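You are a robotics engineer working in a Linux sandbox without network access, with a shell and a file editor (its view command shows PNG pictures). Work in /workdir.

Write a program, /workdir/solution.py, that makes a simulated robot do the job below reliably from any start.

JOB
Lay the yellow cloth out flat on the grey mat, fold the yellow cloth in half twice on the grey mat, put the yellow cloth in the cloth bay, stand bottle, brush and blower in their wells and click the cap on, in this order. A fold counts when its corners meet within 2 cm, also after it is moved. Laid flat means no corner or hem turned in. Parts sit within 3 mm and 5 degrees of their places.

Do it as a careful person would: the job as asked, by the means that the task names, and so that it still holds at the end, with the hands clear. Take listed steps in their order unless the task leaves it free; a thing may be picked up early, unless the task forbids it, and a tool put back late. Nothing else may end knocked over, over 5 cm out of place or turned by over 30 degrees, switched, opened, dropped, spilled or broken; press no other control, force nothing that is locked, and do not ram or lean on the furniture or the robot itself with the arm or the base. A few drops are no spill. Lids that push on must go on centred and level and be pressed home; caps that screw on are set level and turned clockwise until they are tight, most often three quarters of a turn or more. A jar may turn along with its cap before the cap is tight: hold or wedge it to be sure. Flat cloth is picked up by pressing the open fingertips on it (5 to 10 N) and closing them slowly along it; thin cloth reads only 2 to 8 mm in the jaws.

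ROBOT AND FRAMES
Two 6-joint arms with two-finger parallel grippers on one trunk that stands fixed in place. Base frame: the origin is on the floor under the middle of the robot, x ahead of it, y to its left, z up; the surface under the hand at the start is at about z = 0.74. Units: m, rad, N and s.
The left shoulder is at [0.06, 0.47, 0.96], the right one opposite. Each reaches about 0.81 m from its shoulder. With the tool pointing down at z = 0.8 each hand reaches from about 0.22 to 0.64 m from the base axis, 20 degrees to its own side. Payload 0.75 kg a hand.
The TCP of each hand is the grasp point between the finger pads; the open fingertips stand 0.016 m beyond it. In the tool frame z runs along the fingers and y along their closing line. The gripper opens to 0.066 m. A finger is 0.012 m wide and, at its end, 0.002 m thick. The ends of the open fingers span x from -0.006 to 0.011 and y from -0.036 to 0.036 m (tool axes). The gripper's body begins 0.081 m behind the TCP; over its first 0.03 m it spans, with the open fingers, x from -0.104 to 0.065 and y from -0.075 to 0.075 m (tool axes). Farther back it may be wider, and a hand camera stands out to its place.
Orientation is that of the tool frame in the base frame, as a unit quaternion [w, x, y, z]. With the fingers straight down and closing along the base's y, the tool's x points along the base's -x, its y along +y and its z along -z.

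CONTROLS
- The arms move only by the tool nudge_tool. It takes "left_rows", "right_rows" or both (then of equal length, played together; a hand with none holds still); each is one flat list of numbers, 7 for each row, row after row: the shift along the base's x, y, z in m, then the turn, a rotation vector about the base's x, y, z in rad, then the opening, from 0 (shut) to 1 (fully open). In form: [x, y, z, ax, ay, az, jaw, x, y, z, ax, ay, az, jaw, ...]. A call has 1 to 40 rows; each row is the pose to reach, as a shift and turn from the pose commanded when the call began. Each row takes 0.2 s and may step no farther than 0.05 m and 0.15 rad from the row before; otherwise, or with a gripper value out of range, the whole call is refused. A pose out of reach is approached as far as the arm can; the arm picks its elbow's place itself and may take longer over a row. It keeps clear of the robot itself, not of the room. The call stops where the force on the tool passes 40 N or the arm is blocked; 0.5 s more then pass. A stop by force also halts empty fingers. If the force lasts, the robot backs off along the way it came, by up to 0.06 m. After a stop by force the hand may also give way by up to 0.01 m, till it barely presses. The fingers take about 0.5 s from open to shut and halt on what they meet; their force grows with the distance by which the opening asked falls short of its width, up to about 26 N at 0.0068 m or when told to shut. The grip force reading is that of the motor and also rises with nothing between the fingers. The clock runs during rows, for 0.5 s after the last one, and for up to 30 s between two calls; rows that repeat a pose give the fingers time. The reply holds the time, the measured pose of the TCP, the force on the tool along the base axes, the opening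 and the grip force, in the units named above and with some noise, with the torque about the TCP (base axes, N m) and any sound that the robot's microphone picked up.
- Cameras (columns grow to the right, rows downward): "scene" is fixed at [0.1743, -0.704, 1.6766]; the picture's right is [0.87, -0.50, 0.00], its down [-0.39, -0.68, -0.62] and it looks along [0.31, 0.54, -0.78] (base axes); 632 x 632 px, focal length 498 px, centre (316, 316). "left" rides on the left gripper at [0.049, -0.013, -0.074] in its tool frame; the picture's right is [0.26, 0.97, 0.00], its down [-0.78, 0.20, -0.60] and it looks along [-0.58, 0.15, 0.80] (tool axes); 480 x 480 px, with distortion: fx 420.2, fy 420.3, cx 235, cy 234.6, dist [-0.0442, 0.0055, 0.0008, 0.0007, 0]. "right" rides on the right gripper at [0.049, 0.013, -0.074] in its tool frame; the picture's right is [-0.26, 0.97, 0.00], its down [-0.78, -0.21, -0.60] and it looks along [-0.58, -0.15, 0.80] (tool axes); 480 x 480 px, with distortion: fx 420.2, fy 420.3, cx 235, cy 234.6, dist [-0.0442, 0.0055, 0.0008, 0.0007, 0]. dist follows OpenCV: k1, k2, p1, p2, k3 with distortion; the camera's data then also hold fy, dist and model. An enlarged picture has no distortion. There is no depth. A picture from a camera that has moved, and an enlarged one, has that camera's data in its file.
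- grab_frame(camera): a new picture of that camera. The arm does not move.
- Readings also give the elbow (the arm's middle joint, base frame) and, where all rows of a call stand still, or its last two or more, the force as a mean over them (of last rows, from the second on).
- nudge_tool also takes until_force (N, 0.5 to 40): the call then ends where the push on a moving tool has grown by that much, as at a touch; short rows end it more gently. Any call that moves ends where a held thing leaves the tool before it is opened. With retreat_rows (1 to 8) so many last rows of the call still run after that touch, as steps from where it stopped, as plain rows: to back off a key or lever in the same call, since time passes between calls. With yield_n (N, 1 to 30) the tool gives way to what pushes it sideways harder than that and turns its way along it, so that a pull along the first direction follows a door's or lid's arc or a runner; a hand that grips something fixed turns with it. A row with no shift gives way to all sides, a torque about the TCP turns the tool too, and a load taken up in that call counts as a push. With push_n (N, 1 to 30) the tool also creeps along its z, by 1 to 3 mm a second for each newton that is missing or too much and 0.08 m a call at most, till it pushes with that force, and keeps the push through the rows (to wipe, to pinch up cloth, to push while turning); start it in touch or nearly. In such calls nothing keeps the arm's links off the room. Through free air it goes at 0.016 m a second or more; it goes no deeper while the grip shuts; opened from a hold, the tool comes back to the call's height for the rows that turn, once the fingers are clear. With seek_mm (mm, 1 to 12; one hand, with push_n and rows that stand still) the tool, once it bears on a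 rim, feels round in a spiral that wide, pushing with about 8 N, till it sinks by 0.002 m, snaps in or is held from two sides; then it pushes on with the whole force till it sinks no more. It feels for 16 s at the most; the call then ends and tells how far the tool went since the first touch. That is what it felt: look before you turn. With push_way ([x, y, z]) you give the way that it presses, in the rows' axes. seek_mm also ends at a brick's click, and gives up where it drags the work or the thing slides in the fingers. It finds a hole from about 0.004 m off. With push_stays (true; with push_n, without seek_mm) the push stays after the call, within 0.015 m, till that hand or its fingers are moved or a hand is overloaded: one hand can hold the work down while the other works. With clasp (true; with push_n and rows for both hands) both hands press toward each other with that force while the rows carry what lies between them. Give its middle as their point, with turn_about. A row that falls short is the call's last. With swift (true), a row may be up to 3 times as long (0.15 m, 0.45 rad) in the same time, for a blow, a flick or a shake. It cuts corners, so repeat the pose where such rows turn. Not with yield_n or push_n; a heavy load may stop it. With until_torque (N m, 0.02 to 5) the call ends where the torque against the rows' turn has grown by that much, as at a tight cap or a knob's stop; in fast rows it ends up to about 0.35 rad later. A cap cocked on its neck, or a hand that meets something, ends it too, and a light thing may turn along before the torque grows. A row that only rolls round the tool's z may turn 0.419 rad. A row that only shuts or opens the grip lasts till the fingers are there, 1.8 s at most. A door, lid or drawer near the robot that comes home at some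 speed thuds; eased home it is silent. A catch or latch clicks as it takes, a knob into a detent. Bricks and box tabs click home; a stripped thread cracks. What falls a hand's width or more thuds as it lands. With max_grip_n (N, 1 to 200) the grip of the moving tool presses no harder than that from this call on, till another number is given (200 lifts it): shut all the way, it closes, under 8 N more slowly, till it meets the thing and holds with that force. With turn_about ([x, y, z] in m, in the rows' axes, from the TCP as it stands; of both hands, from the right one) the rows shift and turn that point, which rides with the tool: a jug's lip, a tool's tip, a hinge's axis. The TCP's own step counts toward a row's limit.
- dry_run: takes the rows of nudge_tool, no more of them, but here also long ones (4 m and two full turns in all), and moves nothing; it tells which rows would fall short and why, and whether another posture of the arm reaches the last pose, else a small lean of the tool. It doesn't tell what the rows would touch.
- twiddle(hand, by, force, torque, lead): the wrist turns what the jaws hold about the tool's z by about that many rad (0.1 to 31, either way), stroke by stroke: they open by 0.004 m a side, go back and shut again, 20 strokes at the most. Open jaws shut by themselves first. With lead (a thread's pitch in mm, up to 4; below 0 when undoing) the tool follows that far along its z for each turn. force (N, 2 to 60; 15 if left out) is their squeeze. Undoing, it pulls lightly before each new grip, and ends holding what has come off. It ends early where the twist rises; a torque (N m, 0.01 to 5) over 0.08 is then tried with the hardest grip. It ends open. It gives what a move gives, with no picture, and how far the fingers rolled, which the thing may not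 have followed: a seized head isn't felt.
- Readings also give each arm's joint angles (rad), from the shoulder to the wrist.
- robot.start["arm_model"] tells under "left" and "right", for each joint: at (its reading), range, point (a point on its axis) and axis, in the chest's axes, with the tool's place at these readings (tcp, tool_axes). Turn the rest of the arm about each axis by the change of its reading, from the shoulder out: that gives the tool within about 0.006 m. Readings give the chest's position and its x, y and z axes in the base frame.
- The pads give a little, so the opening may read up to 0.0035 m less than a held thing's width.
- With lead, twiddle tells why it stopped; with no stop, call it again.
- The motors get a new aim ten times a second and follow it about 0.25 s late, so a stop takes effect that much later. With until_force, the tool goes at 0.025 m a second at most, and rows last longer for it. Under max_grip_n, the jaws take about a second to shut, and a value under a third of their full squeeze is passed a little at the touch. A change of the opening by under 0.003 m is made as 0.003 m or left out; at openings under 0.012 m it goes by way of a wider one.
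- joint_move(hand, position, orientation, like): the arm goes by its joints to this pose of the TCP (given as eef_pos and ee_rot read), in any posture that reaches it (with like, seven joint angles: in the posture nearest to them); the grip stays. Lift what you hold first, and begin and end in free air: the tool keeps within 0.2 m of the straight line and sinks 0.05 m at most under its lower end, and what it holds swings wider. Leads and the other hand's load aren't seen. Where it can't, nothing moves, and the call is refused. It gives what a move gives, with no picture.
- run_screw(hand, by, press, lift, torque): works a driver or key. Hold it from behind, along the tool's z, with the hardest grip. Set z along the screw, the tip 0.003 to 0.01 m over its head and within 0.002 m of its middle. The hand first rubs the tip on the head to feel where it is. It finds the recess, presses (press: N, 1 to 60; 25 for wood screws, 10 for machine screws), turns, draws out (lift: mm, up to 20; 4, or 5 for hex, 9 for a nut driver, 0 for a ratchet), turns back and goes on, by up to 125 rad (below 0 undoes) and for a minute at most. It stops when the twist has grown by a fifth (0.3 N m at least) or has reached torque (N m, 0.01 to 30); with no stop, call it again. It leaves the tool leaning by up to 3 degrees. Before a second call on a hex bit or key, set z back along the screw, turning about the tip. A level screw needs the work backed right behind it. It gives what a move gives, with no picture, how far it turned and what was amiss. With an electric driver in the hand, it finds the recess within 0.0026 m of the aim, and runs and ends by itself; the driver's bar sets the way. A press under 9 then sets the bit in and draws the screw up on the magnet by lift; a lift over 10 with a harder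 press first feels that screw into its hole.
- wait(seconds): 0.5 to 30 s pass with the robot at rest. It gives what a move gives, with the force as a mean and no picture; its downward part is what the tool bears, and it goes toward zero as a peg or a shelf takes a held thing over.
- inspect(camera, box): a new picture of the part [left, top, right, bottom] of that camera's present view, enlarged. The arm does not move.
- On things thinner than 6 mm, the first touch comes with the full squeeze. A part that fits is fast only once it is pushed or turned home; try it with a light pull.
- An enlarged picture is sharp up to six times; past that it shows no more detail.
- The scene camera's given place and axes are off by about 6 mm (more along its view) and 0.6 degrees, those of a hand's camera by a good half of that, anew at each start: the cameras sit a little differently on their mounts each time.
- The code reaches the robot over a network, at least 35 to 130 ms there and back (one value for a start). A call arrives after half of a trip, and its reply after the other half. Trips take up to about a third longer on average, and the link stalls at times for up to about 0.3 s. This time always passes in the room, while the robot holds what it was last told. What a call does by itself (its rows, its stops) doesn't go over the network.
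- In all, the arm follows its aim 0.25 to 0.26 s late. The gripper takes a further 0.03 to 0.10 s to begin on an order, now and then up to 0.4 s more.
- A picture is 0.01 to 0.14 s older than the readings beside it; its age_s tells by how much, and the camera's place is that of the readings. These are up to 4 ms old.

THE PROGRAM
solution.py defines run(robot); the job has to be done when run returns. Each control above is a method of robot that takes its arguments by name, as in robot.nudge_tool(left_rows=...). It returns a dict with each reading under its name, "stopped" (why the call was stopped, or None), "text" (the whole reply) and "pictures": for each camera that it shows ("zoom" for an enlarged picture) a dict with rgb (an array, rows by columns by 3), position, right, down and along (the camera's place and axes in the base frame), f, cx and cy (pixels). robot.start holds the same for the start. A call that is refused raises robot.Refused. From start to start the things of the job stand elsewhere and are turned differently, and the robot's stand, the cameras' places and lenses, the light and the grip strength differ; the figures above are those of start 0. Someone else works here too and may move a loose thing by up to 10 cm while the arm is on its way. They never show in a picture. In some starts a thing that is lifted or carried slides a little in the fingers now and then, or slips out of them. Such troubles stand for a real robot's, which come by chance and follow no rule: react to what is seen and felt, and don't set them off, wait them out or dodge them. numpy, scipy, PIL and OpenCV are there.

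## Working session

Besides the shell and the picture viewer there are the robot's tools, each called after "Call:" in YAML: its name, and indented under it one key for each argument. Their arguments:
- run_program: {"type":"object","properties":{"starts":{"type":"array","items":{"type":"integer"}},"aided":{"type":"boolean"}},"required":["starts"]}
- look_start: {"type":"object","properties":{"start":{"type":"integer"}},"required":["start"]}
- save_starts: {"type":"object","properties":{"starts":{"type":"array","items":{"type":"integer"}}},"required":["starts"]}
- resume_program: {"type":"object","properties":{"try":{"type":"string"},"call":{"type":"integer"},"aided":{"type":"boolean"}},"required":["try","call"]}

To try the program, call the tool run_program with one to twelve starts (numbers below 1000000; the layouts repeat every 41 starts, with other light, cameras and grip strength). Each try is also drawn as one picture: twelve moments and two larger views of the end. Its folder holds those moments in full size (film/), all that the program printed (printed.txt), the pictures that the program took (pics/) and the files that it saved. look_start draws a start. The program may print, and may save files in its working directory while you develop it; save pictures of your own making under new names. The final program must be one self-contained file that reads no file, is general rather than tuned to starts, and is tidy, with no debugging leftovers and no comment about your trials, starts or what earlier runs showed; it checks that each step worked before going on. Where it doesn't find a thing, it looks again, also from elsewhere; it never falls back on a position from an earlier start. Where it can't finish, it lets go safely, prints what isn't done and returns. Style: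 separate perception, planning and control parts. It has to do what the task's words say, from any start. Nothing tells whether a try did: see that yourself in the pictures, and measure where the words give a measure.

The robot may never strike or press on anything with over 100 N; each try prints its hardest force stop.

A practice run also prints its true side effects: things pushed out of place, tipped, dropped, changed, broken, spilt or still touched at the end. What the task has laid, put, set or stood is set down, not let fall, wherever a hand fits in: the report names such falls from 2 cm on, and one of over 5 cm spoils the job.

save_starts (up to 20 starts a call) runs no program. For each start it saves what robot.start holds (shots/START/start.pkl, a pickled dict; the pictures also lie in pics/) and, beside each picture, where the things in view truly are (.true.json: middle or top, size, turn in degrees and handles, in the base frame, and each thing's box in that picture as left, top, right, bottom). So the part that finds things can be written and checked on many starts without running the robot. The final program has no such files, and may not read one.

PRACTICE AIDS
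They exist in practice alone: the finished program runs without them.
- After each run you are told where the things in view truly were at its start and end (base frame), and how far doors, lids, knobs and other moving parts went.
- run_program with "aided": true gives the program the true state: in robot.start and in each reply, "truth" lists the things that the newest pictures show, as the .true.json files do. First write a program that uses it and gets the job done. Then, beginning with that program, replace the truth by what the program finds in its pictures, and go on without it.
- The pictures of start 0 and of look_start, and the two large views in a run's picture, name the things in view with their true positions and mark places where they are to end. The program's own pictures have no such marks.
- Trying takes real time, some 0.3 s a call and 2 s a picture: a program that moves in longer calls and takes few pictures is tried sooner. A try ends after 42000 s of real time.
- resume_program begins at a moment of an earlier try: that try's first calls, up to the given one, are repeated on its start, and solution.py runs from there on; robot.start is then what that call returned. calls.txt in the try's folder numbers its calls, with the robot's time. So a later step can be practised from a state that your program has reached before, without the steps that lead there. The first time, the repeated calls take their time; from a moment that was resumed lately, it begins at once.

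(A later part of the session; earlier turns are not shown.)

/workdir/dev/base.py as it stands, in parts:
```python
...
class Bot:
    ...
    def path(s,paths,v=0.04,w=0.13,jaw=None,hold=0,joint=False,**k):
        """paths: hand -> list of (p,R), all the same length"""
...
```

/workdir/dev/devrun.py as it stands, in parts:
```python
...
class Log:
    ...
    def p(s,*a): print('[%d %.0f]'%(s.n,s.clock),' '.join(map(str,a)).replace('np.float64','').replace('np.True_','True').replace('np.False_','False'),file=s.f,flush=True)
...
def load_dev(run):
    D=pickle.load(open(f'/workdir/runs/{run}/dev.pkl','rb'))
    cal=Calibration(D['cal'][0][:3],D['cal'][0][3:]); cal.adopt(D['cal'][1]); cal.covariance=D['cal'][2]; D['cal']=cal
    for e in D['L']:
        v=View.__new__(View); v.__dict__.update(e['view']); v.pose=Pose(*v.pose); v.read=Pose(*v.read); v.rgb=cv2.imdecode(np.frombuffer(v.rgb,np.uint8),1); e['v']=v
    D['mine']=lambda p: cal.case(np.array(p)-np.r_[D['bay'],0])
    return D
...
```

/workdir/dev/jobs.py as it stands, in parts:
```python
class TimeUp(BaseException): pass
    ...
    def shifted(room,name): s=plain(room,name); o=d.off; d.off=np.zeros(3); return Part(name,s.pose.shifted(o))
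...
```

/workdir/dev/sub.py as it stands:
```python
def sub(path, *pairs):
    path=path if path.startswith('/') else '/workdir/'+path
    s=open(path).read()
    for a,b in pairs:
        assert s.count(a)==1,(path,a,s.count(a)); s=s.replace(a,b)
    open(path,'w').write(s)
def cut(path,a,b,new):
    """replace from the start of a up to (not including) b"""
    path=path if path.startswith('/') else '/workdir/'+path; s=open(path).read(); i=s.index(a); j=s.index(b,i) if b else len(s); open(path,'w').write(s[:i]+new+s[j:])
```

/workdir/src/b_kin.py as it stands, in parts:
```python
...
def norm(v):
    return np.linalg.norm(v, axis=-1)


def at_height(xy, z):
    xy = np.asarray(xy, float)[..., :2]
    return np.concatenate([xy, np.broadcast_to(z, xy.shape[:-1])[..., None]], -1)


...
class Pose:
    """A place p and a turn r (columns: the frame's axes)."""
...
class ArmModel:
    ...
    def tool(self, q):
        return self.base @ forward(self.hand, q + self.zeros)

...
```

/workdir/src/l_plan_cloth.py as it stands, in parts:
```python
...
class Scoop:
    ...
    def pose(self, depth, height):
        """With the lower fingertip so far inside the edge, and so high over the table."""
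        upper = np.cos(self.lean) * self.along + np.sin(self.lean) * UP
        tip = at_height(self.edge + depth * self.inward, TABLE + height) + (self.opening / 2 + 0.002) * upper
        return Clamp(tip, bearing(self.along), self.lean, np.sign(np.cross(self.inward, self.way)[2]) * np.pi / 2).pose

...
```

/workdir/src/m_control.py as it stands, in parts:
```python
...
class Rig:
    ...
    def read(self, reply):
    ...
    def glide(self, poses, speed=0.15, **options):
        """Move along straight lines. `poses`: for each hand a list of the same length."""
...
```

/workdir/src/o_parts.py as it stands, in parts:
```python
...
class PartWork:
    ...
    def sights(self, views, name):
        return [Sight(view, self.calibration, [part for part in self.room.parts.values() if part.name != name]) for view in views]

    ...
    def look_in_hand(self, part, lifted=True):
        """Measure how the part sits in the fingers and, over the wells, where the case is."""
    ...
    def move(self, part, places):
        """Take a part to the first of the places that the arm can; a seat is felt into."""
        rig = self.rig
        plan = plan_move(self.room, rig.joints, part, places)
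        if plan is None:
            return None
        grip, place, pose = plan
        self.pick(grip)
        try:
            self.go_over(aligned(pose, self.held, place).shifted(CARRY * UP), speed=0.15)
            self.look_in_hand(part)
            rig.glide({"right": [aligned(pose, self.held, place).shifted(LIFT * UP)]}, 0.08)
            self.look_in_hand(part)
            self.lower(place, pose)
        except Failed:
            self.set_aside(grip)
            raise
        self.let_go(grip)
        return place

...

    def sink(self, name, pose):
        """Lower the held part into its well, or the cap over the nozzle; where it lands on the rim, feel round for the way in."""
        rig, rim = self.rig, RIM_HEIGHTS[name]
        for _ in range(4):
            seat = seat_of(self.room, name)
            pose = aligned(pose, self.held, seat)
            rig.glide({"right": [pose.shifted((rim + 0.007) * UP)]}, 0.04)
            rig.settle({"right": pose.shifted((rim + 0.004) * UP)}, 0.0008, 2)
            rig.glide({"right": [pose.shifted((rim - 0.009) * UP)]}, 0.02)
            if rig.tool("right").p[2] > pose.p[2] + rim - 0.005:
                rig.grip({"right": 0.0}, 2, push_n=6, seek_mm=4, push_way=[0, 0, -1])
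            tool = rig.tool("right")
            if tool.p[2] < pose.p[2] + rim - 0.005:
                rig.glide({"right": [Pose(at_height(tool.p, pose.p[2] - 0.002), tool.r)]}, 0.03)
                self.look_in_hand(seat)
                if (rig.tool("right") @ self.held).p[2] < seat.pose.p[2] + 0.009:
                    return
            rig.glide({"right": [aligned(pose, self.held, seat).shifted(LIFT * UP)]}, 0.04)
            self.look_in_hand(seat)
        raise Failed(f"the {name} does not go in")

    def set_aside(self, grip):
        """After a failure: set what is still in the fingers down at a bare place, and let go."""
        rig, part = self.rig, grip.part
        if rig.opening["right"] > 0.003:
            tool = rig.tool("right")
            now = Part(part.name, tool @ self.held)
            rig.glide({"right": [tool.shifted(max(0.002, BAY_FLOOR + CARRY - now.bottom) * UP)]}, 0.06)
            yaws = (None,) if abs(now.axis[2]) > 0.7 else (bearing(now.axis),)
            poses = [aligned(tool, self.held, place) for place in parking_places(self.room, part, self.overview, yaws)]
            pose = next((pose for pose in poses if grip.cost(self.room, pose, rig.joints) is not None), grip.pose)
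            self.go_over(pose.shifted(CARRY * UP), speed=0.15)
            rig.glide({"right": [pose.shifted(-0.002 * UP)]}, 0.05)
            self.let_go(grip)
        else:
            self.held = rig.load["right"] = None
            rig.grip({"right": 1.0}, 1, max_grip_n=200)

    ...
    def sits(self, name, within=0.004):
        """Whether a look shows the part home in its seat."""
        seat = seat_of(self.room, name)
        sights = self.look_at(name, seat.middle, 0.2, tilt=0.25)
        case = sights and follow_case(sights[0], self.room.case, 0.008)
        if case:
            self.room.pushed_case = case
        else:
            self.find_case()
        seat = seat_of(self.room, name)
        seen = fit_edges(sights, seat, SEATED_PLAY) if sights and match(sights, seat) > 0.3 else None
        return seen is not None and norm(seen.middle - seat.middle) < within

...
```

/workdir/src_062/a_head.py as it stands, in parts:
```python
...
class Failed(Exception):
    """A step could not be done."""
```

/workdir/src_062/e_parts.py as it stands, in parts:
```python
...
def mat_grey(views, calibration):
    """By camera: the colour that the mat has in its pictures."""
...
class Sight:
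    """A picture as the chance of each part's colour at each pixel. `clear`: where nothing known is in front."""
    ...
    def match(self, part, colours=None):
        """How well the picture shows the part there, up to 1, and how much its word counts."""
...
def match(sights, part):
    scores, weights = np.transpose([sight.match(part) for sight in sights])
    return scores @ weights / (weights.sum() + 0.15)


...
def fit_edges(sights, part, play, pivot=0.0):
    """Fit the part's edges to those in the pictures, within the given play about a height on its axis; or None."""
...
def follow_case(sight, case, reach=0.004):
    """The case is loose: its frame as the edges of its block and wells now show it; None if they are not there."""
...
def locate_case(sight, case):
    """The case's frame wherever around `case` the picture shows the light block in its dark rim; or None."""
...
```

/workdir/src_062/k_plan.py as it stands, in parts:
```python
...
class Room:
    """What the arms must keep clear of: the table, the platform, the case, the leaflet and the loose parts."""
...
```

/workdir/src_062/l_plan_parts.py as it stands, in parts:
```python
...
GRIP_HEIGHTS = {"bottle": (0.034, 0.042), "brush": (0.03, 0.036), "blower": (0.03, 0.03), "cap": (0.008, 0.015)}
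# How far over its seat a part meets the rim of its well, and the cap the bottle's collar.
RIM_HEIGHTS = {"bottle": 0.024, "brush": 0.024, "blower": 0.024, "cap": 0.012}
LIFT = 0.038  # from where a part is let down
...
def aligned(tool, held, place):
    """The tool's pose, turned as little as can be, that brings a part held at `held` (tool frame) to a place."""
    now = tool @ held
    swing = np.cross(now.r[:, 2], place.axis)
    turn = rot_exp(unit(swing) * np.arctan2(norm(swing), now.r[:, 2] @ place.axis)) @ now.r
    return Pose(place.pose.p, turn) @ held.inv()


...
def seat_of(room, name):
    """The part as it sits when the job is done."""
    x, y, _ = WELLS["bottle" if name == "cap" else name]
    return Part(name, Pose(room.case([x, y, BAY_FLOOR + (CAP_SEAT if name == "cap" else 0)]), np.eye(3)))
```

View /tmp/a.png

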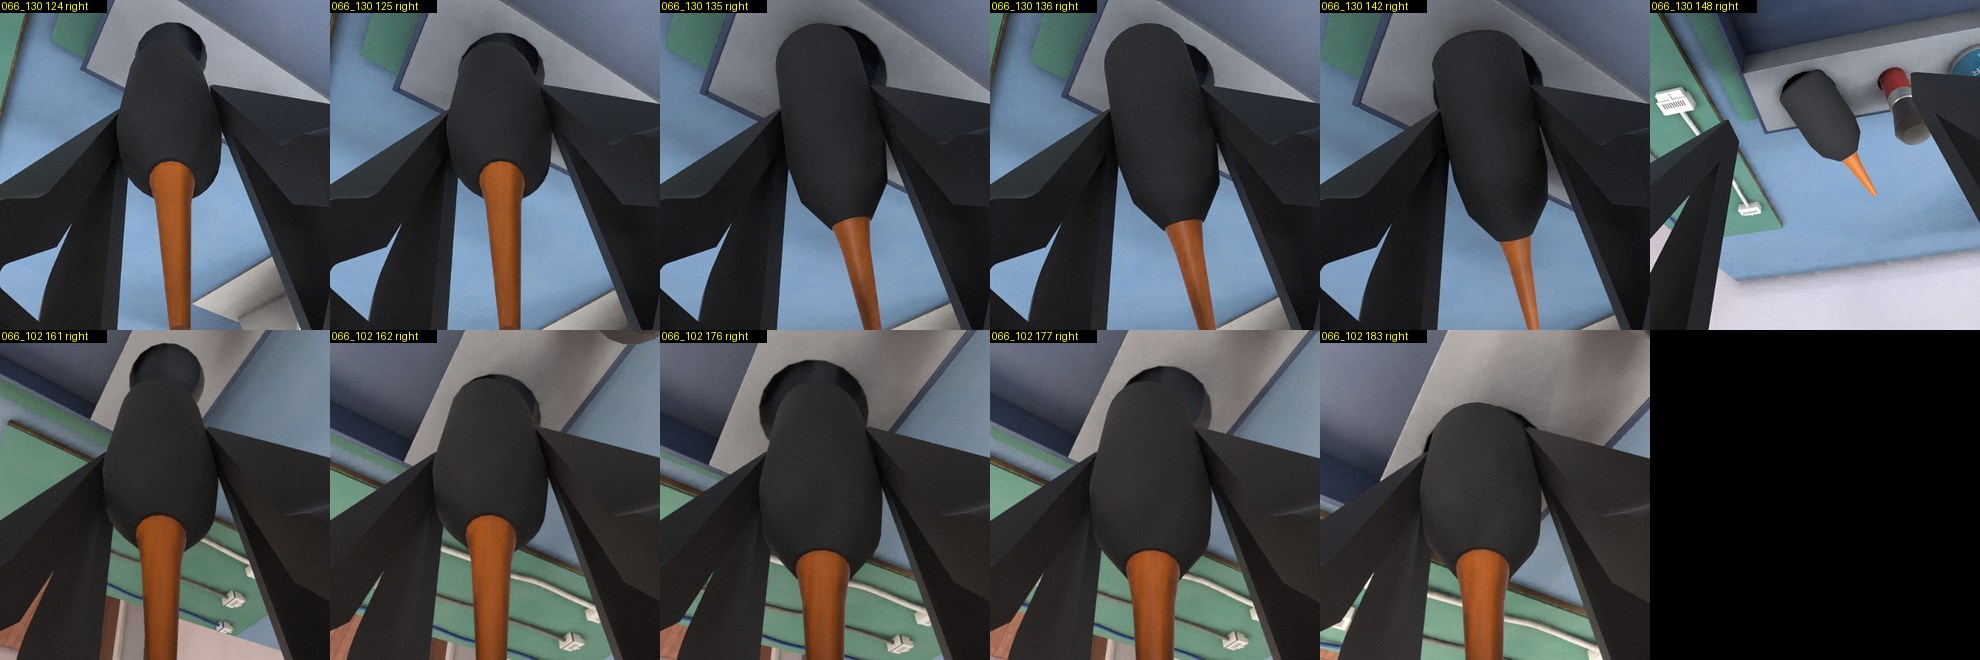

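```bash
cd /workdir; python - <<'E'
import sys; sys.path.insert(0,'dev')
from sub import *
cut('src/o_parts.py','    def sink(self, name, pose):','    def set_aside','''    def descend(self, pose):
        """Go down to a pose in steps, each aimed anew, or until the part bears. The fingers stay over the wells."""
        rig, friction = self.rig, 3.0
        bottom = max(pose.p[2] - 0.002, CASE_TOP + 0.003 - (pose.r @ TIP)[2])
        for step in range(12):
            height, push = rig.tool("right").p[2], rig.force["right"][2]
            if height < bottom + 0.003 or push > friction + 3.5 and step:
                break
            friction = np.clip(push, friction, 6.5) if step < 3 else friction
            rig.glide({"right": [Pose(at_height(pose.p, max(bottom, height - (0.005 if step < 5 else 0.008))), pose.r)]}, 0.03)

    def sink(self, name, pose):
        """Lower the held part into its well, or the cap over the nozzle; where it lands on the rim, look and try again."""
        for x, y in 0.0017 * np.array([(0, 0), (0, 0), (1, 0), (-1, 0), (0, 1), (0, -1)]):
            seat = seat_of(self.room, name)
            self.descend(aligned(pose, self.held, seat).shifted([x, y, 0]))
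            self.look_in_hand(seat)
            if (self.rig.tool("right") @ self.held).p[2] < seat.pose.p[2] + SEATED_BELOW[name]:
                return
            self.rig.glide({"right": [aligned(pose, self.held, seat).shifted((LIFTS[name] + 0.005) * UP)]}, 0.04)
            self.look_in_hand(seat)
        raise Failed(f"the {name} does not go in")

''')
sub('src/o_parts.py',('aligned(pose, self.held, place).shifted(LIFT * UP)','aligned(pose, self.held, place).shifted(LIFTS[part.name] * UP)'),
('''        return seen is not None and norm(seen.middle - seat.middle) < within''','''        return (seen is not None and norm(seen.middle - seat.middle) < within
                and sights[0].match(seen, KEY_COLOURS[name][:1])[0] > 0.25)'''))
cut('src/l_plan_parts.py','# How far over its seat a part meets','CARRY =','''# How far over its seat a part is let down from, and below which height it has passed the rim.
LIFTS = {"bottle": 0.04, "brush": 0.04, "blower": 0.04, "cap": 0.034}
SEATED_BELOW = {"bottle": 0.012, "brush": 0.012, "blower": 0.012, "cap": 0.008}
''')
E
grep -n "LIFT\b\|RIM_HEIGHTS" src/*.py dev/*.py | head
cat > dev/t_sits.py <<'E'
import sys; sys.path.insert(0,'/workdir/dev')
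from devrun import *
import re
for f in sorted(glob.glob('/workdir/runs/06[26]_*/log.txt')+glob.glob('/workdir/runs/046_*/log.txt')):
    run=f.split('/')[-2]; rows=re.findall(r'\[(\d+) \d+\] sits (\w+) (\w+) true (\[.*?\]) (\S+)',open(f).read())
    if not rows: continue
    D=load_dev(run); cal=D['cal']; cal.grey=mat_grey([e['v'] for e in D['L'] if e['stage']=='start'][:12],cal); out=[]
    for n,name,ok,off,tilt in rows:
        e=[e for e in D['L'] if e['n']<=int(n) and e['v'].camera=='right'][-1]; s=Sight(e['v'],cal); room=Room(cal)
        room.pushed_case=locate_case(s,cal.case) or follow_case(s,cal.case,.008) or cal.case
        seat=seat_of(room,name); seen=fit_edges([s],seat,SEATED_PLAY)
        out.append('%s %s %s %.2f %.2f'%(name[:3],ok[0],tilt,match([s],seat),s.match(seen or seat,KEY_COLOURS[name][:1])[0]))
    print(run,' | '.join(out))
E
python dev/t_sits.py
```

```text
dev/t_pplan.py:16:        q0=arm.joints(g.pose.shifted((BAY_FLOOR+LIFT-part.bottom)*UP)); q1=arm.joints(pose.shifted(LIFT*UP))
046_start1 bot T 0 0.62 0.71 | bru T 0 0.55 0.42 | blo T 0 0.64 0.68 | cap T 0 0.78 0.88
046_start12 bot T 0 0.73 0.76 | bru T 0 0.57 0.44 | blo T 0 0.58 0.65 | cap T 0 0.78 0.88
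046_start14 bot T 0 0.69 0.80 | bru T 0 0.54 0.43 | blo T 0 0.66 0.81 | cap T 0 0.78 0.87
046_start18 bot T 0 0.63 0.70 | bru T 0 0.57 0.47 | blo T 0 0.67 0.78 | cap T 0 0.79 0.88
046_start22 bot T 0 0.67 0.84 | bru T 0 0.57 0.44 | blo T 0 0.67 0.80 | cap T 0 0.78 0.89
046_start24 bot T 0 0.67 0.84 | bru T 0 0.57 0.46 | blo T 0 0.69 0.85 | cap T 0 0.78 0.87
046_start26 bot T 0 0.62 0.66 | bru T 0 0.59 0.45 | blo T 0 0.65 0.85 | cap T 0 0.79 0.87
046_start29 bot T 0 0.65 0.81 | bru T 0 0.60 0.45 | blo T 0 0.70 0.81 | cap T 0 0.76 0.89
046_start31 bot T 0 0.60 0.68 | bru T 0 0.57 0.46 | blo T 0 0.68 0.82 | cap T 0 0.76 0.89
046_start34 bot T 0 0.59 0.65 | bru T 0 0.57 0.46 | blo T 0 0.67 0.80 | cap T 0 0.77 0.88
046_start40 bot F 0 0.55 0.75 | bot F 0 0.59 0.77 | bot F 0 0.56 0.77 | bot F 0 0.60 0.74 | bot F 0 0.57 0.76
046_start5 bot T 0 0.64 0.71 | bru T 0 0.59 0.45 | blo T 0 0.68 0.78 | cap T 0 0.79 0.88
062_start102 bot T 0 0.63 0.65 | bru T 0 0.61 0.46 | blo T 0 0.67 0.76
062_start111 bot T 0 0.68 0.84 | bru T 0 0.59 0.44 | blo T 0 0.67 0.78
062_start119 bot T 0 0.60 0.67 | bru T 0 0.59 0.43 | blo T 0 0.67 0.78 | cap T 0 0.75 0.88
062_start84 bot T 0 0.68 0.84 | bru T 0 0.59 0.44 | blo T 0 0.66 0.75
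062_start91 bot T 0 0.64 0.80 | bru T 0 0.59 0.45 | blo T 0 0.69 0.79
066_start102 bot T 0 0.65 0.67 | bru T 0 0.58 0.46
066_start111 bot T 0 0.71 0.86 | bru T 0 0.57 0.44 | blo T 0 0.69 0.76
066_start130 bot T 0 0.60 0.66 | bru T 0 0.58 0.44 | blo T 50 0.47 0.00
066_start131 bot T 0 0.69 0.82 | bru T 0 0.57 0.41 | blo T 0 0.67 0.75
066_start132 bot T 0 0.66 0.82 | bru T 0 0.57 0.44
066_start133 bot T 0 0.62 0.68 | bru T 0 0.59 0.46 | blo T 0 0.67 0.81
066_start134 bot T 0 0.70 0.83 | bru T 0 0.56 0.45 | blo T 0 0.64 0.77 | cap T 0 0.78 0.88
066_start84 bot T 0 0.70 0.85 | bru T 0 0.58 0.45 | blo T 0 0.65 0.76
```

```bash
cd /workdir; python - <<'E'
import sys; sys.path.insert(0,'dev')
from sub import *
cut('src/l_plan_parts.py','# How far over its seat a part is let','CARRY =','''# Lower than this over its seat, a part has passed the rim of its well, and the cap the bottle's collar.
PAST_THE_RIM = {"bottle": 0.012, "brush": 0.012, "blower": 0.012, "cap": 0.008}
LIFT = 0.04  # from where a part is let down
''')
sub('src/o_parts.py',('LIFTS[part.name]','LIFT'),('LIFTS[name]','LIFT'),('SEATED_BELOW','PAST_THE_RIM'))
E
cat src/n_cloth.py
```

```text
# ======================================================================================================
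# Control: the cloth
# ======================================================================================================
class ClothWork:
    """Spreads, folds and stows the cloth."""

    def __init__(self, rig):
        self.rig, self.room, self.calibration = rig, rig.room, rig.calibration
        self.middle = self.calibration.mat([0.0, 0.3, TABLE])  # where the cloth is looked for first
        self.worn, self.opposite = [], False  # where corners were last let go, and whether they were opposite ones
        self.turned = False  # whether the last lay turned the cloth over, which leaves the held hem folded on top
        self.missed = LEVEL  # where a close look last failed to show a tip
        self.views = []  # each hand's last picture for an outline
        self.held = {}  # by hand: the bearing that the held tip points to, from the bearing that the hand faces

    # ------------------------------------------------------------------------------------------ looking
    def outline(self, hands=HANDS, distance=0.46, z=TABLE + 0.002):
        """The cloth's outline, from as many pictures as it takes to see all round it."""
        rig, views = self.rig, []
        elsewhere = [self.calibration.mat([x, y, TABLE]) for x, y in ((0, 0), (0, 0.35), (0, -0.3), (0, 0.6), (0.25, 0.35))]
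        targets = {hand: self.middle - 0.03 * unit(at_height(self.middle - SHOULDER[hand], 0)) for hand in hands}
        for tries in range(8):
            views += rig.sight(targets, distance, swing=0.4 * (tries % 3 - 1) * (tries > 1))
            outline = Outline(views, self.calibration, z)
            if not outline.found and not elsewhere:
                break
            wanted = [elsewhere.pop(0)] if not outline.found else [
                gap for gap in outline.gaps() if all(norm(gap - rig.tip(hand)) > 0.12 for hand in self.held)]
            if outline.found:
                self.middle, self.views = outline.centre, list({view.camera: view for view in views}.values())
                if not wanted or tries >= 3:
                    return outline
            targets = {min(hands, key=lambda hand: norm(point - SHOULDER[hand])): point for point in wanted[::-1]}
        raise Failed("the cloth is not to be seen")

    def close_look(self, *hands, z=TABLE + 0.004):
        return Outline([self.rig.look(hand) for hand in hands], self.calibration, z)

    def turned_in(self, square):
        """The places of the corners that an enlarged picture shows cut short."""
        rig, places, self.angles = self.rig, set(), []
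        for view, place in product(self.views + [rig.look("scene")], (0, 16, 32, 48)):
            corner = square.rim[place]
            if square.lack[place] < 0.02 and top_view(view, circle(*corner[:2], 0.012, TABLE, 6), self.calibration.arm)[1].all():
                angle = Outline([rig.magnify(view, corner)], self.calibration, detail=corner).bluntness(corner)
                self.angles.append((place, view.camera, angle))
                if angle is not None and angle > (2.27 if view.camera == "scene" else 2.53):
                    places.add(place)
        return sorted(places)

    # ------------------------------------------------------------------------------------------ holding
    def holds(self):
        return {hand: Hold.of(hand, self.rig.tool(hand)) for hand in self.held}

    def grips(self, hand):
        return 0.0006 < self.rig.opening[hand] < 0.012

    def approach(self, holds, jaws=None):
        """Bring the hands over their holds, open unless `jaws` says otherwise; an idle hand gets out of the way."""
        goals = {hand: self.rig.arm(hand).joints(hover_over(hold)) for hand, hold in holds.items()}
        goals.update({hand: resting_joints(self.room, hand) for hand in HANDS if hand not in holds and hand not in self.held})
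        self.rig.travel(goals, hold=1, jaws=jaws or {hand: 1.0 for hand in holds})

    def touch(self, holds, jaws, push):
        """From the hover, set the fingertips down and press."""
        rig = self.rig
        rig.glide({hand: [hold.pose.shifted(0.016 * UP)] for hand, hold in holds.items()}, 0.08, jaws=jaws)
        rig.settle({hand: hold.pose.shifted(0.013 * UP) for hand, hold in holds.items()}, 0.002, 2)
        rig.glide({hand: [hold.pose.shifted(0.002 * UP)] for hand, hold in holds.items()}, 0.05)
        rig.grip(jaws, 3, push_n=push, push_way=[0, 0, -1])

    def pinch(self, holds, jaws, push=6.0, rows=4):
        """Press the fingertips down and close them over so many rows."""
        rig = self.rig
        self.touch(holds, jaws, push)
        for _ in range(2):
            closing = {hand: [(1e-4 * (k % 2) * UP, LEVEL, max(0, rig.jaw[hand] * (1 - (k + 1) / rows))) for k in range(rows + 2)]
                       for hand in holds}
            if not rig.send(closing):
                break
        self.held.update({hand: 0.0 for hand in holds})

    def slide_jaws(self, stays, jaw, rows, still=1, rise=0.0, lean=0.0, **options):
        """Open or shut the jaws while one finger keeps its place: the one on the side `stays`, by hand.

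        Meanwhile that finger rises by `rise`, and the hand leans towards it by `lean`."""
        rig, tracks, jaws = self.rig, {}, {}
        times = np.minimum(1, np.arange(1, rows + still + 1) / rows)
        for hand, way in stays.items():
            start, first = Hold.of(hand, rig.tool(hand)), max(rig.jaw[hand], rig.opening[hand] / JAW_SPAN)
            side = np.sign(start.pose.r[:, 1] @ way)
            pivot = start.tip + side * max(first * JAW_SPAN, 0.003) / 2 * start.pose.r[:, 1]
            tracks[hand], jaws[hand] = [], first + times * (jaw - first)
            for t, opening in zip(times, jaws[hand] * JAW_SPAN):
                hold = start.at(start.tip, start.lean + lean * t ** 2 * way)
                hold = hold.at(pivot + t ** 2 * rise * UP - side * max(opening, 0.003) / 2 * hold.pose.r[:, 1])
                tracks[hand].append(rig.arm(hand).joints(hold.pose, rig.joints[hand]))
            if any(q is None for q in tracks[hand]):
                return rig.grip({hand: jaw for hand in stays}, rows, **options)
        return rig.play({hand: np.array(track) for hand, track in tracks.items()}, jaws, **options)

    def pinch_tips(self, tips, turn=0.0):
        """Pinch tips of the cloth, after a close look at each; a pinch that comes up empty is tried wider."""
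        rig = self.rig
        joints = rig.joints if self.held else None
        plans = {hand: plan_tip_pinch(self.room, hand, tip, turn, joints) for hand, tip in tips.items()}
        if None in plans.values():
            raise Failed("a corner is out of reach")
        holds = {hand: plan[0] for hand, plan in plans.items()}
        self.approach(holds)
        for hand, tip in tips.items():
            close = Outline([rig.look(hand)], self.calibration)
            near = [other for other in (close.tips if close.found else []) if norm(other.point - tip.point) < 0.025]
            if near:
                shift = min(near, key=lambda other: norm(other.point - tip.point) - 0.01 * other.score).point - tip.point
                moved = holds[hand].at(holds[hand].tip + shift)
                holds[hand] = moved if rig.arm(hand).joints(moved.pose) is not None else holds[hand]
            elif (not close.found or norm(close.points - tip.point).min() > 0.035) and norm(tip.point - self.missed) > 0.02:
                self.missed = tip.point
                raise Failed("the corner is no longer there")
        self.pinch(holds, {hand: tip.opening / JAW_SPAN for hand, tip in tips.items()})
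        again = {hand: hold.at(hold.tip - 0.011 * tips[hand].out) for hand, hold in holds.items() if not self.grips(hand)}
        if again:
            rig.withdraw(again, 0.02)
            self.pinch(again, {hand: tips[hand].opening / JAW_SPAN + 0.12 for hand in again}, 8.0)
        if not all(self.grips(hand) for hand in holds):
            raise Failed("a pinch came up empty")
        self.held.update({hand: bearing(tip.out) - holds[hand].facing for hand, tip in tips.items()})

    def carry(self, stages, speed=0.14):
        """Move the holding hands through stages; fails if the cloth leaves one of them."""
        rig = self.rig
        poses = plan_carry(self.room, rig.joints, stages)
        for _ in range(3):
            stopped = rig.glide(poses, speed)
            if not all(self.grips(hand) for hand in poses):
                raise Failed("the cloth slipped out")
            if not stopped:
                return
            reached = np.sum([[rig.tool(hand).gap(pose)[0] for pose in way] for hand, way in poses.items()], 0).argmin()
            poses = {hand: way[min(reached + 1, len(way) - 1):] for hand, way in poses.items()}
        raise Failed("the hands were stopped: " + stopped)

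    def lay(self, ends, way, length, travel, trail, fullness=1.6, speed=0.11):
        """Lift the cloth clear, and lay it along `way` until the hands are at `ends`."""
        for less in np.arange(0, 0.12, 0.015):
            stages = lay_stages(ends, way, length, travel - less, trail, fullness)
            if can_hold(self.room, stages[0]):
                break
        rising = blend(self.holds(), stages[0], 0.15)
        self.carry([{hand: hold.at(at_height(hold.tip, stages[0][hand].tip[2])) for hand, hold in rising.items()}, stages[0]])
        self.rig.wait(0.8)
        self.carry(stages[1:], speed)

    def release(self, jaw, away=None):
        """Open the holding hands, each moving `away` meanwhile, and draw them back along their fingers."""
        rig, hands = self.rig, list(self.held)
        self.held = {}
        if away:
            rig.shift({hand: [away[hand]] for hand in hands}, 0.03, {hand: jaw for hand in hands})
        else:
            rig.grip({hand: jaw for hand in hands}, 2)
        rig.withdraw(hands)

    def put_down(self):
        """After a failure: lower what is still held to the table, and let go."""
        empty = {hand: self.held.pop(hand) for hand in list(self.held) if not self.grips(hand)}
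        if empty:
            self.rig.grip({hand: 0.5 for hand in empty})
            self.rig.withdraw(empty)
        if len(self.held) == 1:
            self.rig.rest(*(hand for hand in HANDS if hand not in self.held))
        holds = self.holds()
        if holds:
            middle = np.mean([hold.tip for hold in holds.values()], 0)
            height = middle[2] - TABLE
            goal = np.array([self.calibration.mat.p[0] - 0.08, 0.0 if len(holds) == 2 else -0.1 * SIDE[next(iter(holds))], 0.0])
            shift = at_height(goal - middle, 0) * min(1.0, height / 0.1) if height > 0.03 else LEVEL
            self.carry([{hand: hold.at(at_height(hold.tip + shift, TABLE + 0.012)) for hand, hold in holds.items()}])
            self.worn = [self.rig.tip(hand) for hand in holds]
            self.release(0.6)

    # ---------------------------------------------------------------------------------------- spreading
    def span(self):
        return norm(self.rig.tip("left") - self.rig.tip("right"))

    def corner_holds(self, middle, way, span, height):
        """Holds for two corners that lead the cloth along `way`, each hand turned as its corner would have it."""
        holds = {}
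        for hand, hold in self.holds().items():
            tip = at_height(middle - SIDE[hand] * span / 2 * LEFTWARD, TABLE + height)
            facing = hold.facing + wrap(bearing(way - SIDE[hand] * LEFTWARD) - hold.facing - self.held[hand])
            home = bearing(tip - SHOULDER[hand])
            holds[hand] = Hold(tip, np.clip(facing, home - 2.2, home + 2.2))
        return holds

    def take_from_heap(self, outline):
        """Draw the likeliest corner out to the right, and take the end of the hem that trails from it as well."""
        rig, mat = self.rig, self.calibration.mat
        hand, tip = first_corner(self.room, outline, self.worn)
        self.pinch_tips({hand: tip})
        place = np.array([mat.p[0] - 0.07, -0.03, TABLE])
        if hand == "left":
            self.drag("left", place + 0.012 * UP, 0.1)
            self.release(0.6)
            self.middle = place + 0.12 * LEFTWARD
            self.pinch_tips({"right": self.outline(["left"], 0.4).tip_near(place - 0.02 * LEFTWARD)})
        for hang in (True,) if self.worn else (False, True):
            self.drag("right", place - (0.17 if hang else 0.07) * LEFTWARD + 0.07 * UP, 0.07, 0.5 * LEFTWARD, hang)
            self.middle = at_height(rig.tip("right") + 0.17 * LEFTWARD, TABLE)
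            outline = self.outline(["left"], 0.42)
            tip = second_corner(self.room, outline, rig.tip("right"), rig.joints, hang)
            if tip is not None:
                self.pinch_tips({"left": tip})
                return outline
        raise Failed("no second corner is in reach")

    def drag(self, hand, goal, lift, lean=LEVEL, hang=False):
        """Lift a held tip and draw it to the goal, where it points to the right. With `hang`, the cloth first hangs from it."""
        hold = self.holds()[hand]
        home = bearing(goal - SHOULDER[hand])
        end = Hold(goal, np.clip(hold.facing + wrap(-np.pi / 2 - hold.facing - self.held[hand]), home - 1.9, home + 1.9), lean)
        if hang:
            self.lay({hand: end}, -LEFTWARD, 0.29, 0.36, 0.0, speed=0.16)
        else:
            ways = [hold.towards(end, t) for t in (0.25, 0.7)]
            self.carry([{hand: way.at(at_height(way.tip, TABLE + lift))} for way in ways] + [{hand: end}])

    def stretch(self, middle, way):
        """Draw the two held corners apart until the cloth between them is taut. Gives their distance."""
        self.carry([self.corner_holds(middle, way, max(0.2, min(self.span(), 0.27)), 0.1)])
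        for _ in range(10):
            before = self.span()
            self.rig.grip({"left": 0.0}, 10, push_n=3, push_way=[0, 1, 0])
            if not all(self.grips(hand) for hand in HANDS):
                raise Failed("the cloth slipped out")
            if self.span() < before + 0.006 or self.span() > 0.35:
                break
        return self.span()

    def spread_once(self, outline, square):
        """Take two corners, let the cloth hang from them, and lay it down again, with each face up in turn.

        What is turned under comes on top when the cloth is turned over, and there it unrolls as it trails."""
        if square is not None:
            candidates = side_candidates(outline, square, self.worn, self.turned)
        elif self.opposite:
            candidates = apex_candidates(outline, self.worn)
        elif not self.worn or Sheet(outline).excess(CLOTH_SIDE, STRIP_WIDTH) < 0.03:
            candidates = []  # an untouched heap, or doubled cloth that would stay so between two hands
        else:
            candidates = edge_candidates(outline, self.worn, self.turned)
        tips, self.opposite = choose_pair(self.room, candidates, outline.centre), False
< truncated lines 254-298 >
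...e.p for point in self.worn], middle

    def unskew(self, outline, square, skew):
        self.stroke(plan_unskew(self.room, outline, square, skew))

    def on_mat(self, points):
        return np.abs(self.calibration.mat.inv()(points)[:, :2]).max() < MAT_HALF + 0.003

    def spread(self, deadline):
        """Lay the cloth and tidy it, again and again, until it is flat on the mat. Gives its outline."""
        draws, unskews, way, laid_skew, curled, trailed = 0, 0, 1, None, 0, {}
        while self.rig.clock < deadline:
            outline = self.outline()
            trusted = -unit(np.mean(self.worn, 0) - outline.centre) if self.worn and not draws else way * AHEAD
            square = Square(outline, trusted) if outline.area > 0.62 * CLOTH_SIDE ** 2 else None
            square = square if square is not None and square.support > 0.3 else None
            faults = square.faults(0.008 + 0.0007 * draws) if square else []
            curls = self.turned_in(square) if square and square.support > 0.6 and not self.turned and curled < 2 else []
            faults += curls
            stuck = square is not None and any(square.lack[place] > max(0.0125, 0.8 * lack) for place, lack in trailed.items())
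            trailed = {}
            try:
                if (square is None or self.turned or square.support < 0.42 or curls and draws >= 2 or stuck
                        or faults and square.lack.max() > (0.07, 0.05, 0.035, 0.02, 0)[min(draws, 4)]):
                    draws, unskews, way, laid_skew, curled = 0, 0, 1, None, curled + bool(curls and draws)
                    self.spread_once(outline, square)
                    continue
                laid_skew = square.skew if laid_skew is None else laid_skew
                excess = square.skew + np.clip(0.8 * laid_skew, -0.0175, 0.0175)  # some of the skew comes back in folding
                if faults or (not draws and square.lack.max() > 0.006) or (draws < 6 and not self.on_mat(outline.points)):
                    worst = square.rim[max(faults, key=lambda place: square.lack[place])] if faults and draws else LEVEL
                    goals = {way: draw_goal(self.room, square, way, 0.01 + 2 * square.lack.max()) for way in (1, -1)}
                    way = 1 if worst[0] < square.pose.p[0] else -1
                    way = way if way * (goals[way] - square.pose.p)[0] > 0.012 else -way
                    draws += 1
                    self.draw(outline, square, goals[way])
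                    trailed = {place: square.lack[place] for place in ((0, 48) if way > 0 else (16, 32)) if place in faults}
                elif abs(excess) > 0.016 and unskews < 2:
                    unskews += 1
                    self.unskew(outline, square, excess + 0.019 * np.sign(excess))
                else:
                    return outline
            except Failed as trouble:
                print("spreading:", trouble)
                self.put_down()
        raise Failed("the cloth does not lie flat")

    # ------------------------------------------------------------------------------------------ folding
    def fold_first(self, outline):
        """Pinch the cloth at the middles of its left and right edges, lift it, turn it, and lay both halves down together.

        The strip then points at the robot, with its fold on the right."""
        sheet = Sheet(outline)
        near_right, far_right, far_left, near_left = sheet.corners
        edges = {"left": (near_left + far_left) / 2, "right": (near_right + far_right) / 2}
        points = {hand: edge + SIDE[hand] * 0.011 * sheet.across - 0.0035 * sheet.ahead for hand, edge in edges.items()}  # a pinch drifts ahead
        holds = plan_fold_pinches(self.room, points, np.pi / 2)
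        self.approach(holds)
        if self.close_look(*HANDS).overlap(outline) < 0.4:
            raise Failed("the cloth is no longer there")
        self.pinch(holds, {hand: 0.55 for hand in HANDS})
        self.rig.shift({hand: [0.012 * UP] for hand in HANDS}, 0.02)
        if not all(self.grips(hand) for hand in holds):
            raise Failed("a pinch came up empty")
        crease, turn = strip_place(self.room), wrap(np.pi - bearing(points["left"] - points["right"]))
        ends = {hand: Hold(crease + SIDE[hand] * self.span() / 2 * AHEAD + 0.008 * UP, hold.facing + turn) for hand, hold in holds.items()}
        self.lay(ends, -LEFTWARD, 0.142, 0.175, 0.45, 1.8)
        self.release(0.2, {hand: -0.004 * LEFTWARD for hand in HANDS})
        self.middle = crease + 0.065 * LEFTWARD

    def scoop(self, hand, scoop, skim):
        """From the hover, feel for the mat, skim over it in under the edge, and shut the upper finger on the cloth."""
        rig, floor = self.rig, 0.0
        rig.glide({hand: [scoop.pose(-0.016, 0.012)]}, 0.08)
        for _ in range(2):
            aim = floor - 0.003
            rig.glide({hand: [scoop.pose(-0.016, aim)]}, 0.04)
            floor = rig.tip(hand)[2] - scoop.pose(0, 0)(TIP)[2]
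            if floor > aim + 0.0015:
                break
        for depth in (-0.013, scoop.depth / 2, scoop.depth):
            rig.glide({hand: [scoop.pose(depth, floor + skim + 0.25 * max(0, depth - 0.008))]}, 0.03)
        if self.slide_jaws({hand: -scoop.inward}, 0.0, 4, still=2, rise=0.003):
            rig.grip({hand: 0.0}, 2)
        self.held[hand] = 0.0

    def clamp_corner(self, strip):
        """Clamp both layers of the strip's open near corner with the left hand. Gives the scoop, and where the corner is.

        They lie too flat for that, so the right hand first gathers them into an arch."""
        rig, way, across, corner = self.rig, strip.ahead, strip.across, strip.corners[3]
        spare = np.clip(2 * (strip.sides[3] - STRIP_WIDTH), 0, 0.012)  # how far one layer may lie short of the other
        for look in (True, False):
            scoop = plan_scoop(self.room, "left", corner + 0.029 * way, -across, way, 0.03 + spare, 0.014 + spare)
            helper = Hold(scoop.edge - (0.027 + scoop.depth) * across, bearing(across), 0.45 * across)
            if look:
                rig.travel({"left": rig.arm("left").joints(scoop.hover), "right": rig.arm("right").joints(hover_over(helper))},
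                           hold=1, jaws={"left": scoop.opening / JAW_SPAN, "right": 1.0})
                corner = self.close_look("right").corner(corner, -way, across)
                if corner is None:
                    raise Failed("the cloth is no longer there")
        self.touch({"right": helper}, {"right": 0.76}, 6.0)
        rig.grip({"right": 0.545}, 3)
        self.scoop("left", scoop, 0.001)
        rig.shift({"right": [0.006 * UP]}, 0.03)
        rig.grip({"right": 1.0})
        rig.withdraw(["right"])
        if not self.grips("left"):
            raise Failed("a clamp came up empty")
        self.v = dict(first=corner - strip.corners[3])
        return scoop, (corner + strip.corners[3]) / 2

    def fold_second(self, outline):
        """Turn the strip's near end over on to its far end, with a clamp on each side."""
        rig, strip = self.rig, Sheet(outline)
        way, across = strip.ahead, strip.across
        goal = outline.corner(strip.corners[2], way, across)
        goal = strip.corners[2] if goal is None else goal
        left, corner = self.clamp_corner(strip)
        tail = at_height(corner - rig.tip("left"), 0)
        right = Scoop(strip.corners[0] + 0.024 * way, across, way, 0.036, 0.03, slant=0.0)
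        self.pinch_edge("right", right.edge, across, right.opening / JAW_SPAN)
        apart = (rig.tip("left") - rig.tip("right")) @ across
        rig.glide({"left": [rig.tool("left").shifted(0.008 * UP + 0.004 * across)],
                   "right": [plan_lean_over(self.room, "right", rig.tip("right") + 0.012 * UP - self.taut * across, right)]}, 0.06)
        far = at_height(goal + (tail @ way + self.beyond) * way - (tail @ across - self.wider) * across, TABLE + self.high)
        line = rig.tip("right") - rig.tip("left")
        for back in np.arange(0, 0.04, 0.012):
            tips = {"left": far - back * way}
            tips["right"] = at_height(tips["left"] + (line @ across + 0.002) * across - (line @ way) * way, TABLE + 0.022)
            joints = {hand: rig.arm(hand).joints(rig.tool(hand).shifted(-back * way), rig.joints[hand]) for hand in HANDS}
            flips = {hand: joints[hand] is not None and plan_flip(self.room, hand, joints[hand], tips[hand], scoop)
                     for hand, scoop in zip(HANDS, (left, right))}
            if all(flips.values()):
                break
        else:
            raise Failed("the strip's far end is out of reach")
        self.v.update(back=back, tail=tail @ np.column_stack([way, across]), apart=apart, goal=goal - strip.corners[2])
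        if back:
            rig.shift({hand: [-back * way] for hand in HANDS}, 0.05)
        rig.glide({hand: poses[:13] for hand, poses in flips.items()}, 0.1)
        moved = self.creep(outline, goal, strip, back)
        for share in (1, 0.6, 0.3, 0):
            lasts = {hand: [pose.shifted(share * moved) for pose in poses[13:]] for hand, poses in flips.items()}
            if all(straight_path(rig.arm(hand), rig.joints[hand], poses) is not None for hand, poses in lasts.items()):
                break
        self.v.update(share=share * 0.001)
        rig.glide(lasts, 0.06)
        rig.settle({hand: poses[-1] for hand, poses in lasts.items()}, 0.0015, 2)
        if not all(self.grips(hand) for hand in HANDS):
            raise Failed("the cloth slipped out")
        self.let_out(left, right)
        self.middle = strip.centre + CLOTH_SIDE / 4 * way

    def creep(self, outline, corner, strip, back):
        """How much more than usual the strip's far corner has crept since the outline was seen, but for being drawn back."""
        view, way, across = self.rig.look("left"), strip.ahead, strip.across
        edge, drawn = corner - 0.055 * across, (back + 0.008) * way
        offsets = outline.offset(edge, way, 0.035), Outline([view], self.calibration, TABLE + 0.004).offset(edge - drawn, way, 0.035)
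        aside = side_offset(view, corner - drawn, way, across)
        return (0 if None in offsets else offsets[1] - offsets[0]) * way + (0 if aside is None else aside + 0.006) * across

    def let_out(self, left, right):
        """Let the folded side go first, then the corners."""
        self.slip_out("right", right, 0.022)
        self.slip_out("left", left, 0.004)
        self.rig.shift({hand: [0.028 * UP + share * left.inward for share in (0, -0.01, -0.02)] for hand in HANDS}, 0.06)
        self.rig.withdraw(HANDS, 0.03)

    def slip_out(self, hand, scoop, rise):
        """Open a clamp a little, and draw it out sideways."""
        del self.held[hand]
        self.slide_jaws({hand: -scoop.inward}, 0.25, 3)
        self.rig.shift({hand: [rise * UP - (scoop.depth + 0.016) * unit(at_height(self.rig.tool(hand).r[:, 2], 0))]}, 0.04)

    def pinch_edge(self, hand, edge, inward, jaw):
        """Press one fingertip on the cloth and keep it there, while the other pushes the edge against it."""
        rig = self.rig
        for push in (6.0, 5.0, 7.0):
            self.approach({hand: plan_edge_pinch(self.room, hand, edge, inward, jaw * JAW_SPAN)})
            offset = self.close_look(hand, z=TABLE + 0.008).offset(edge, -inward, 0.012)
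            if offset is None:
                raise Failed("the cloth is no longer there")
            self.touch({hand: plan_edge_pinch(self.room, hand, edge - offset * inward, inward, jaw * JAW_SPAN)}, {hand: jaw}, push)
            self.slide_jaws({hand: inward}, 0.0, 7, still=2, lean=0.2)
            if self.grips(hand):
                self.held[hand] = 0.0
                return
            rig.shift({hand: [0.006 * UP]}, 0.03, {hand: max(0.3, rig.opening[hand] / JAW_SPAN)})
            rig.withdraw([hand], 0.04)
        raise Failed("a pinch came up empty")

    # ------------------------------------------------------------------------------------------ stowing
    def clamp_square(self, square):
        """Clamp all layers of the folded cloth at its closed corner, while the left hand holds it down if it can."""
        rig, corner, inward = self.rig, square.corners[0], unit(square.ahead + square.across)
        points = [corner + across * square.across + ahead * square.ahead for ahead in (0.075, 0.05, 0.025) for across in (0.11, 0.13)]
        pin = plan_pin(self.room, "left", points, -0.3 * square.across)
        aside = rig.arm("left").joints(hover_over(pin)) if pin else resting_joints(self.room, "left")
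        for look in (True, False):
            scoop = plan_scoop(self.room, "right", corner, inward, np.cross(inward, UP), 0.048, 0.034)
            if look:
                rig.travel({"right": rig.arm("right").joints(scoop.hover), "left": aside},
                           hold=1, jaws={"right": scoop.opening / JAW_SPAN, "left": 0.0})
                seen = self.close_look("right").corner(corner, -square.ahead, -square.across)
                if seen is None:
                    raise Failed("the cloth is no longer there")
                corner = (corner + seen) / 2 if norm(seen - corner) < 0.012 else seen
        if pin:
            self.touch({"left": pin}, {"left": 0.0}, 5.0)
        for skim in (0.001, -0.001, -0.002):
            if "right" in self.held:
                self.slip_out("right", scoop, 0.0)
                rig.glide({"right": [scoop.hover]}, 0.06, jaws={"right": scoop.opening / JAW_SPAN})
            self.scoop("right", scoop, skim)
            if 0.0028 < rig.opening["right"] < 0.008:  # the thickness of four layers
                break
        if pin:
            rig.withdraw(["left"], 0.08)
        if not self.grips("right"):
            raise Failed("a clamp came up empty")

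    def stow(self, outline):
        """Take the folded cloth by its closed corner, and draw it over the case's wall into the bay."""
        self.clamp_square(Sheet(outline))
        self.carry(stow_stages(self.room, self.holds()["right"]), 0.08)
        self.release(0.35, {"right": 0.004 * UP - 0.006 * unit(self.holds()["right"].lean)})
        self.middle = self.room.case([0, 0, TABLE])

    def take_back(self, outline):
        """Lift cloth that has come to lie badly on the case, and lay it on the mat."""
        case = self.room.case
        point = case(at_height(np.clip(case.inv()(outline.centre), -0.06, 0.06), BAY_FLOOR + 0.002))
        plan = plan_pinch(self.room, "right", point, 0.0, 1.6)
        if plan is None:
            raise Failed("the cloth is out of reach")
        self.approach({"right": plan[0]})
        self.pinch({"right": plan[0]}, {"right": 0.7})
        if not self.grips("right"):
            raise Failed("a pinch came up empty")
        self.drag("right", cloth_place(self.room, -1) + 0.012 * UP - 0.06 * LEFTWARD, 0.0, hang=True)
        self.release(0.6)
        self.middle = cloth_place(self.room, -1)
```

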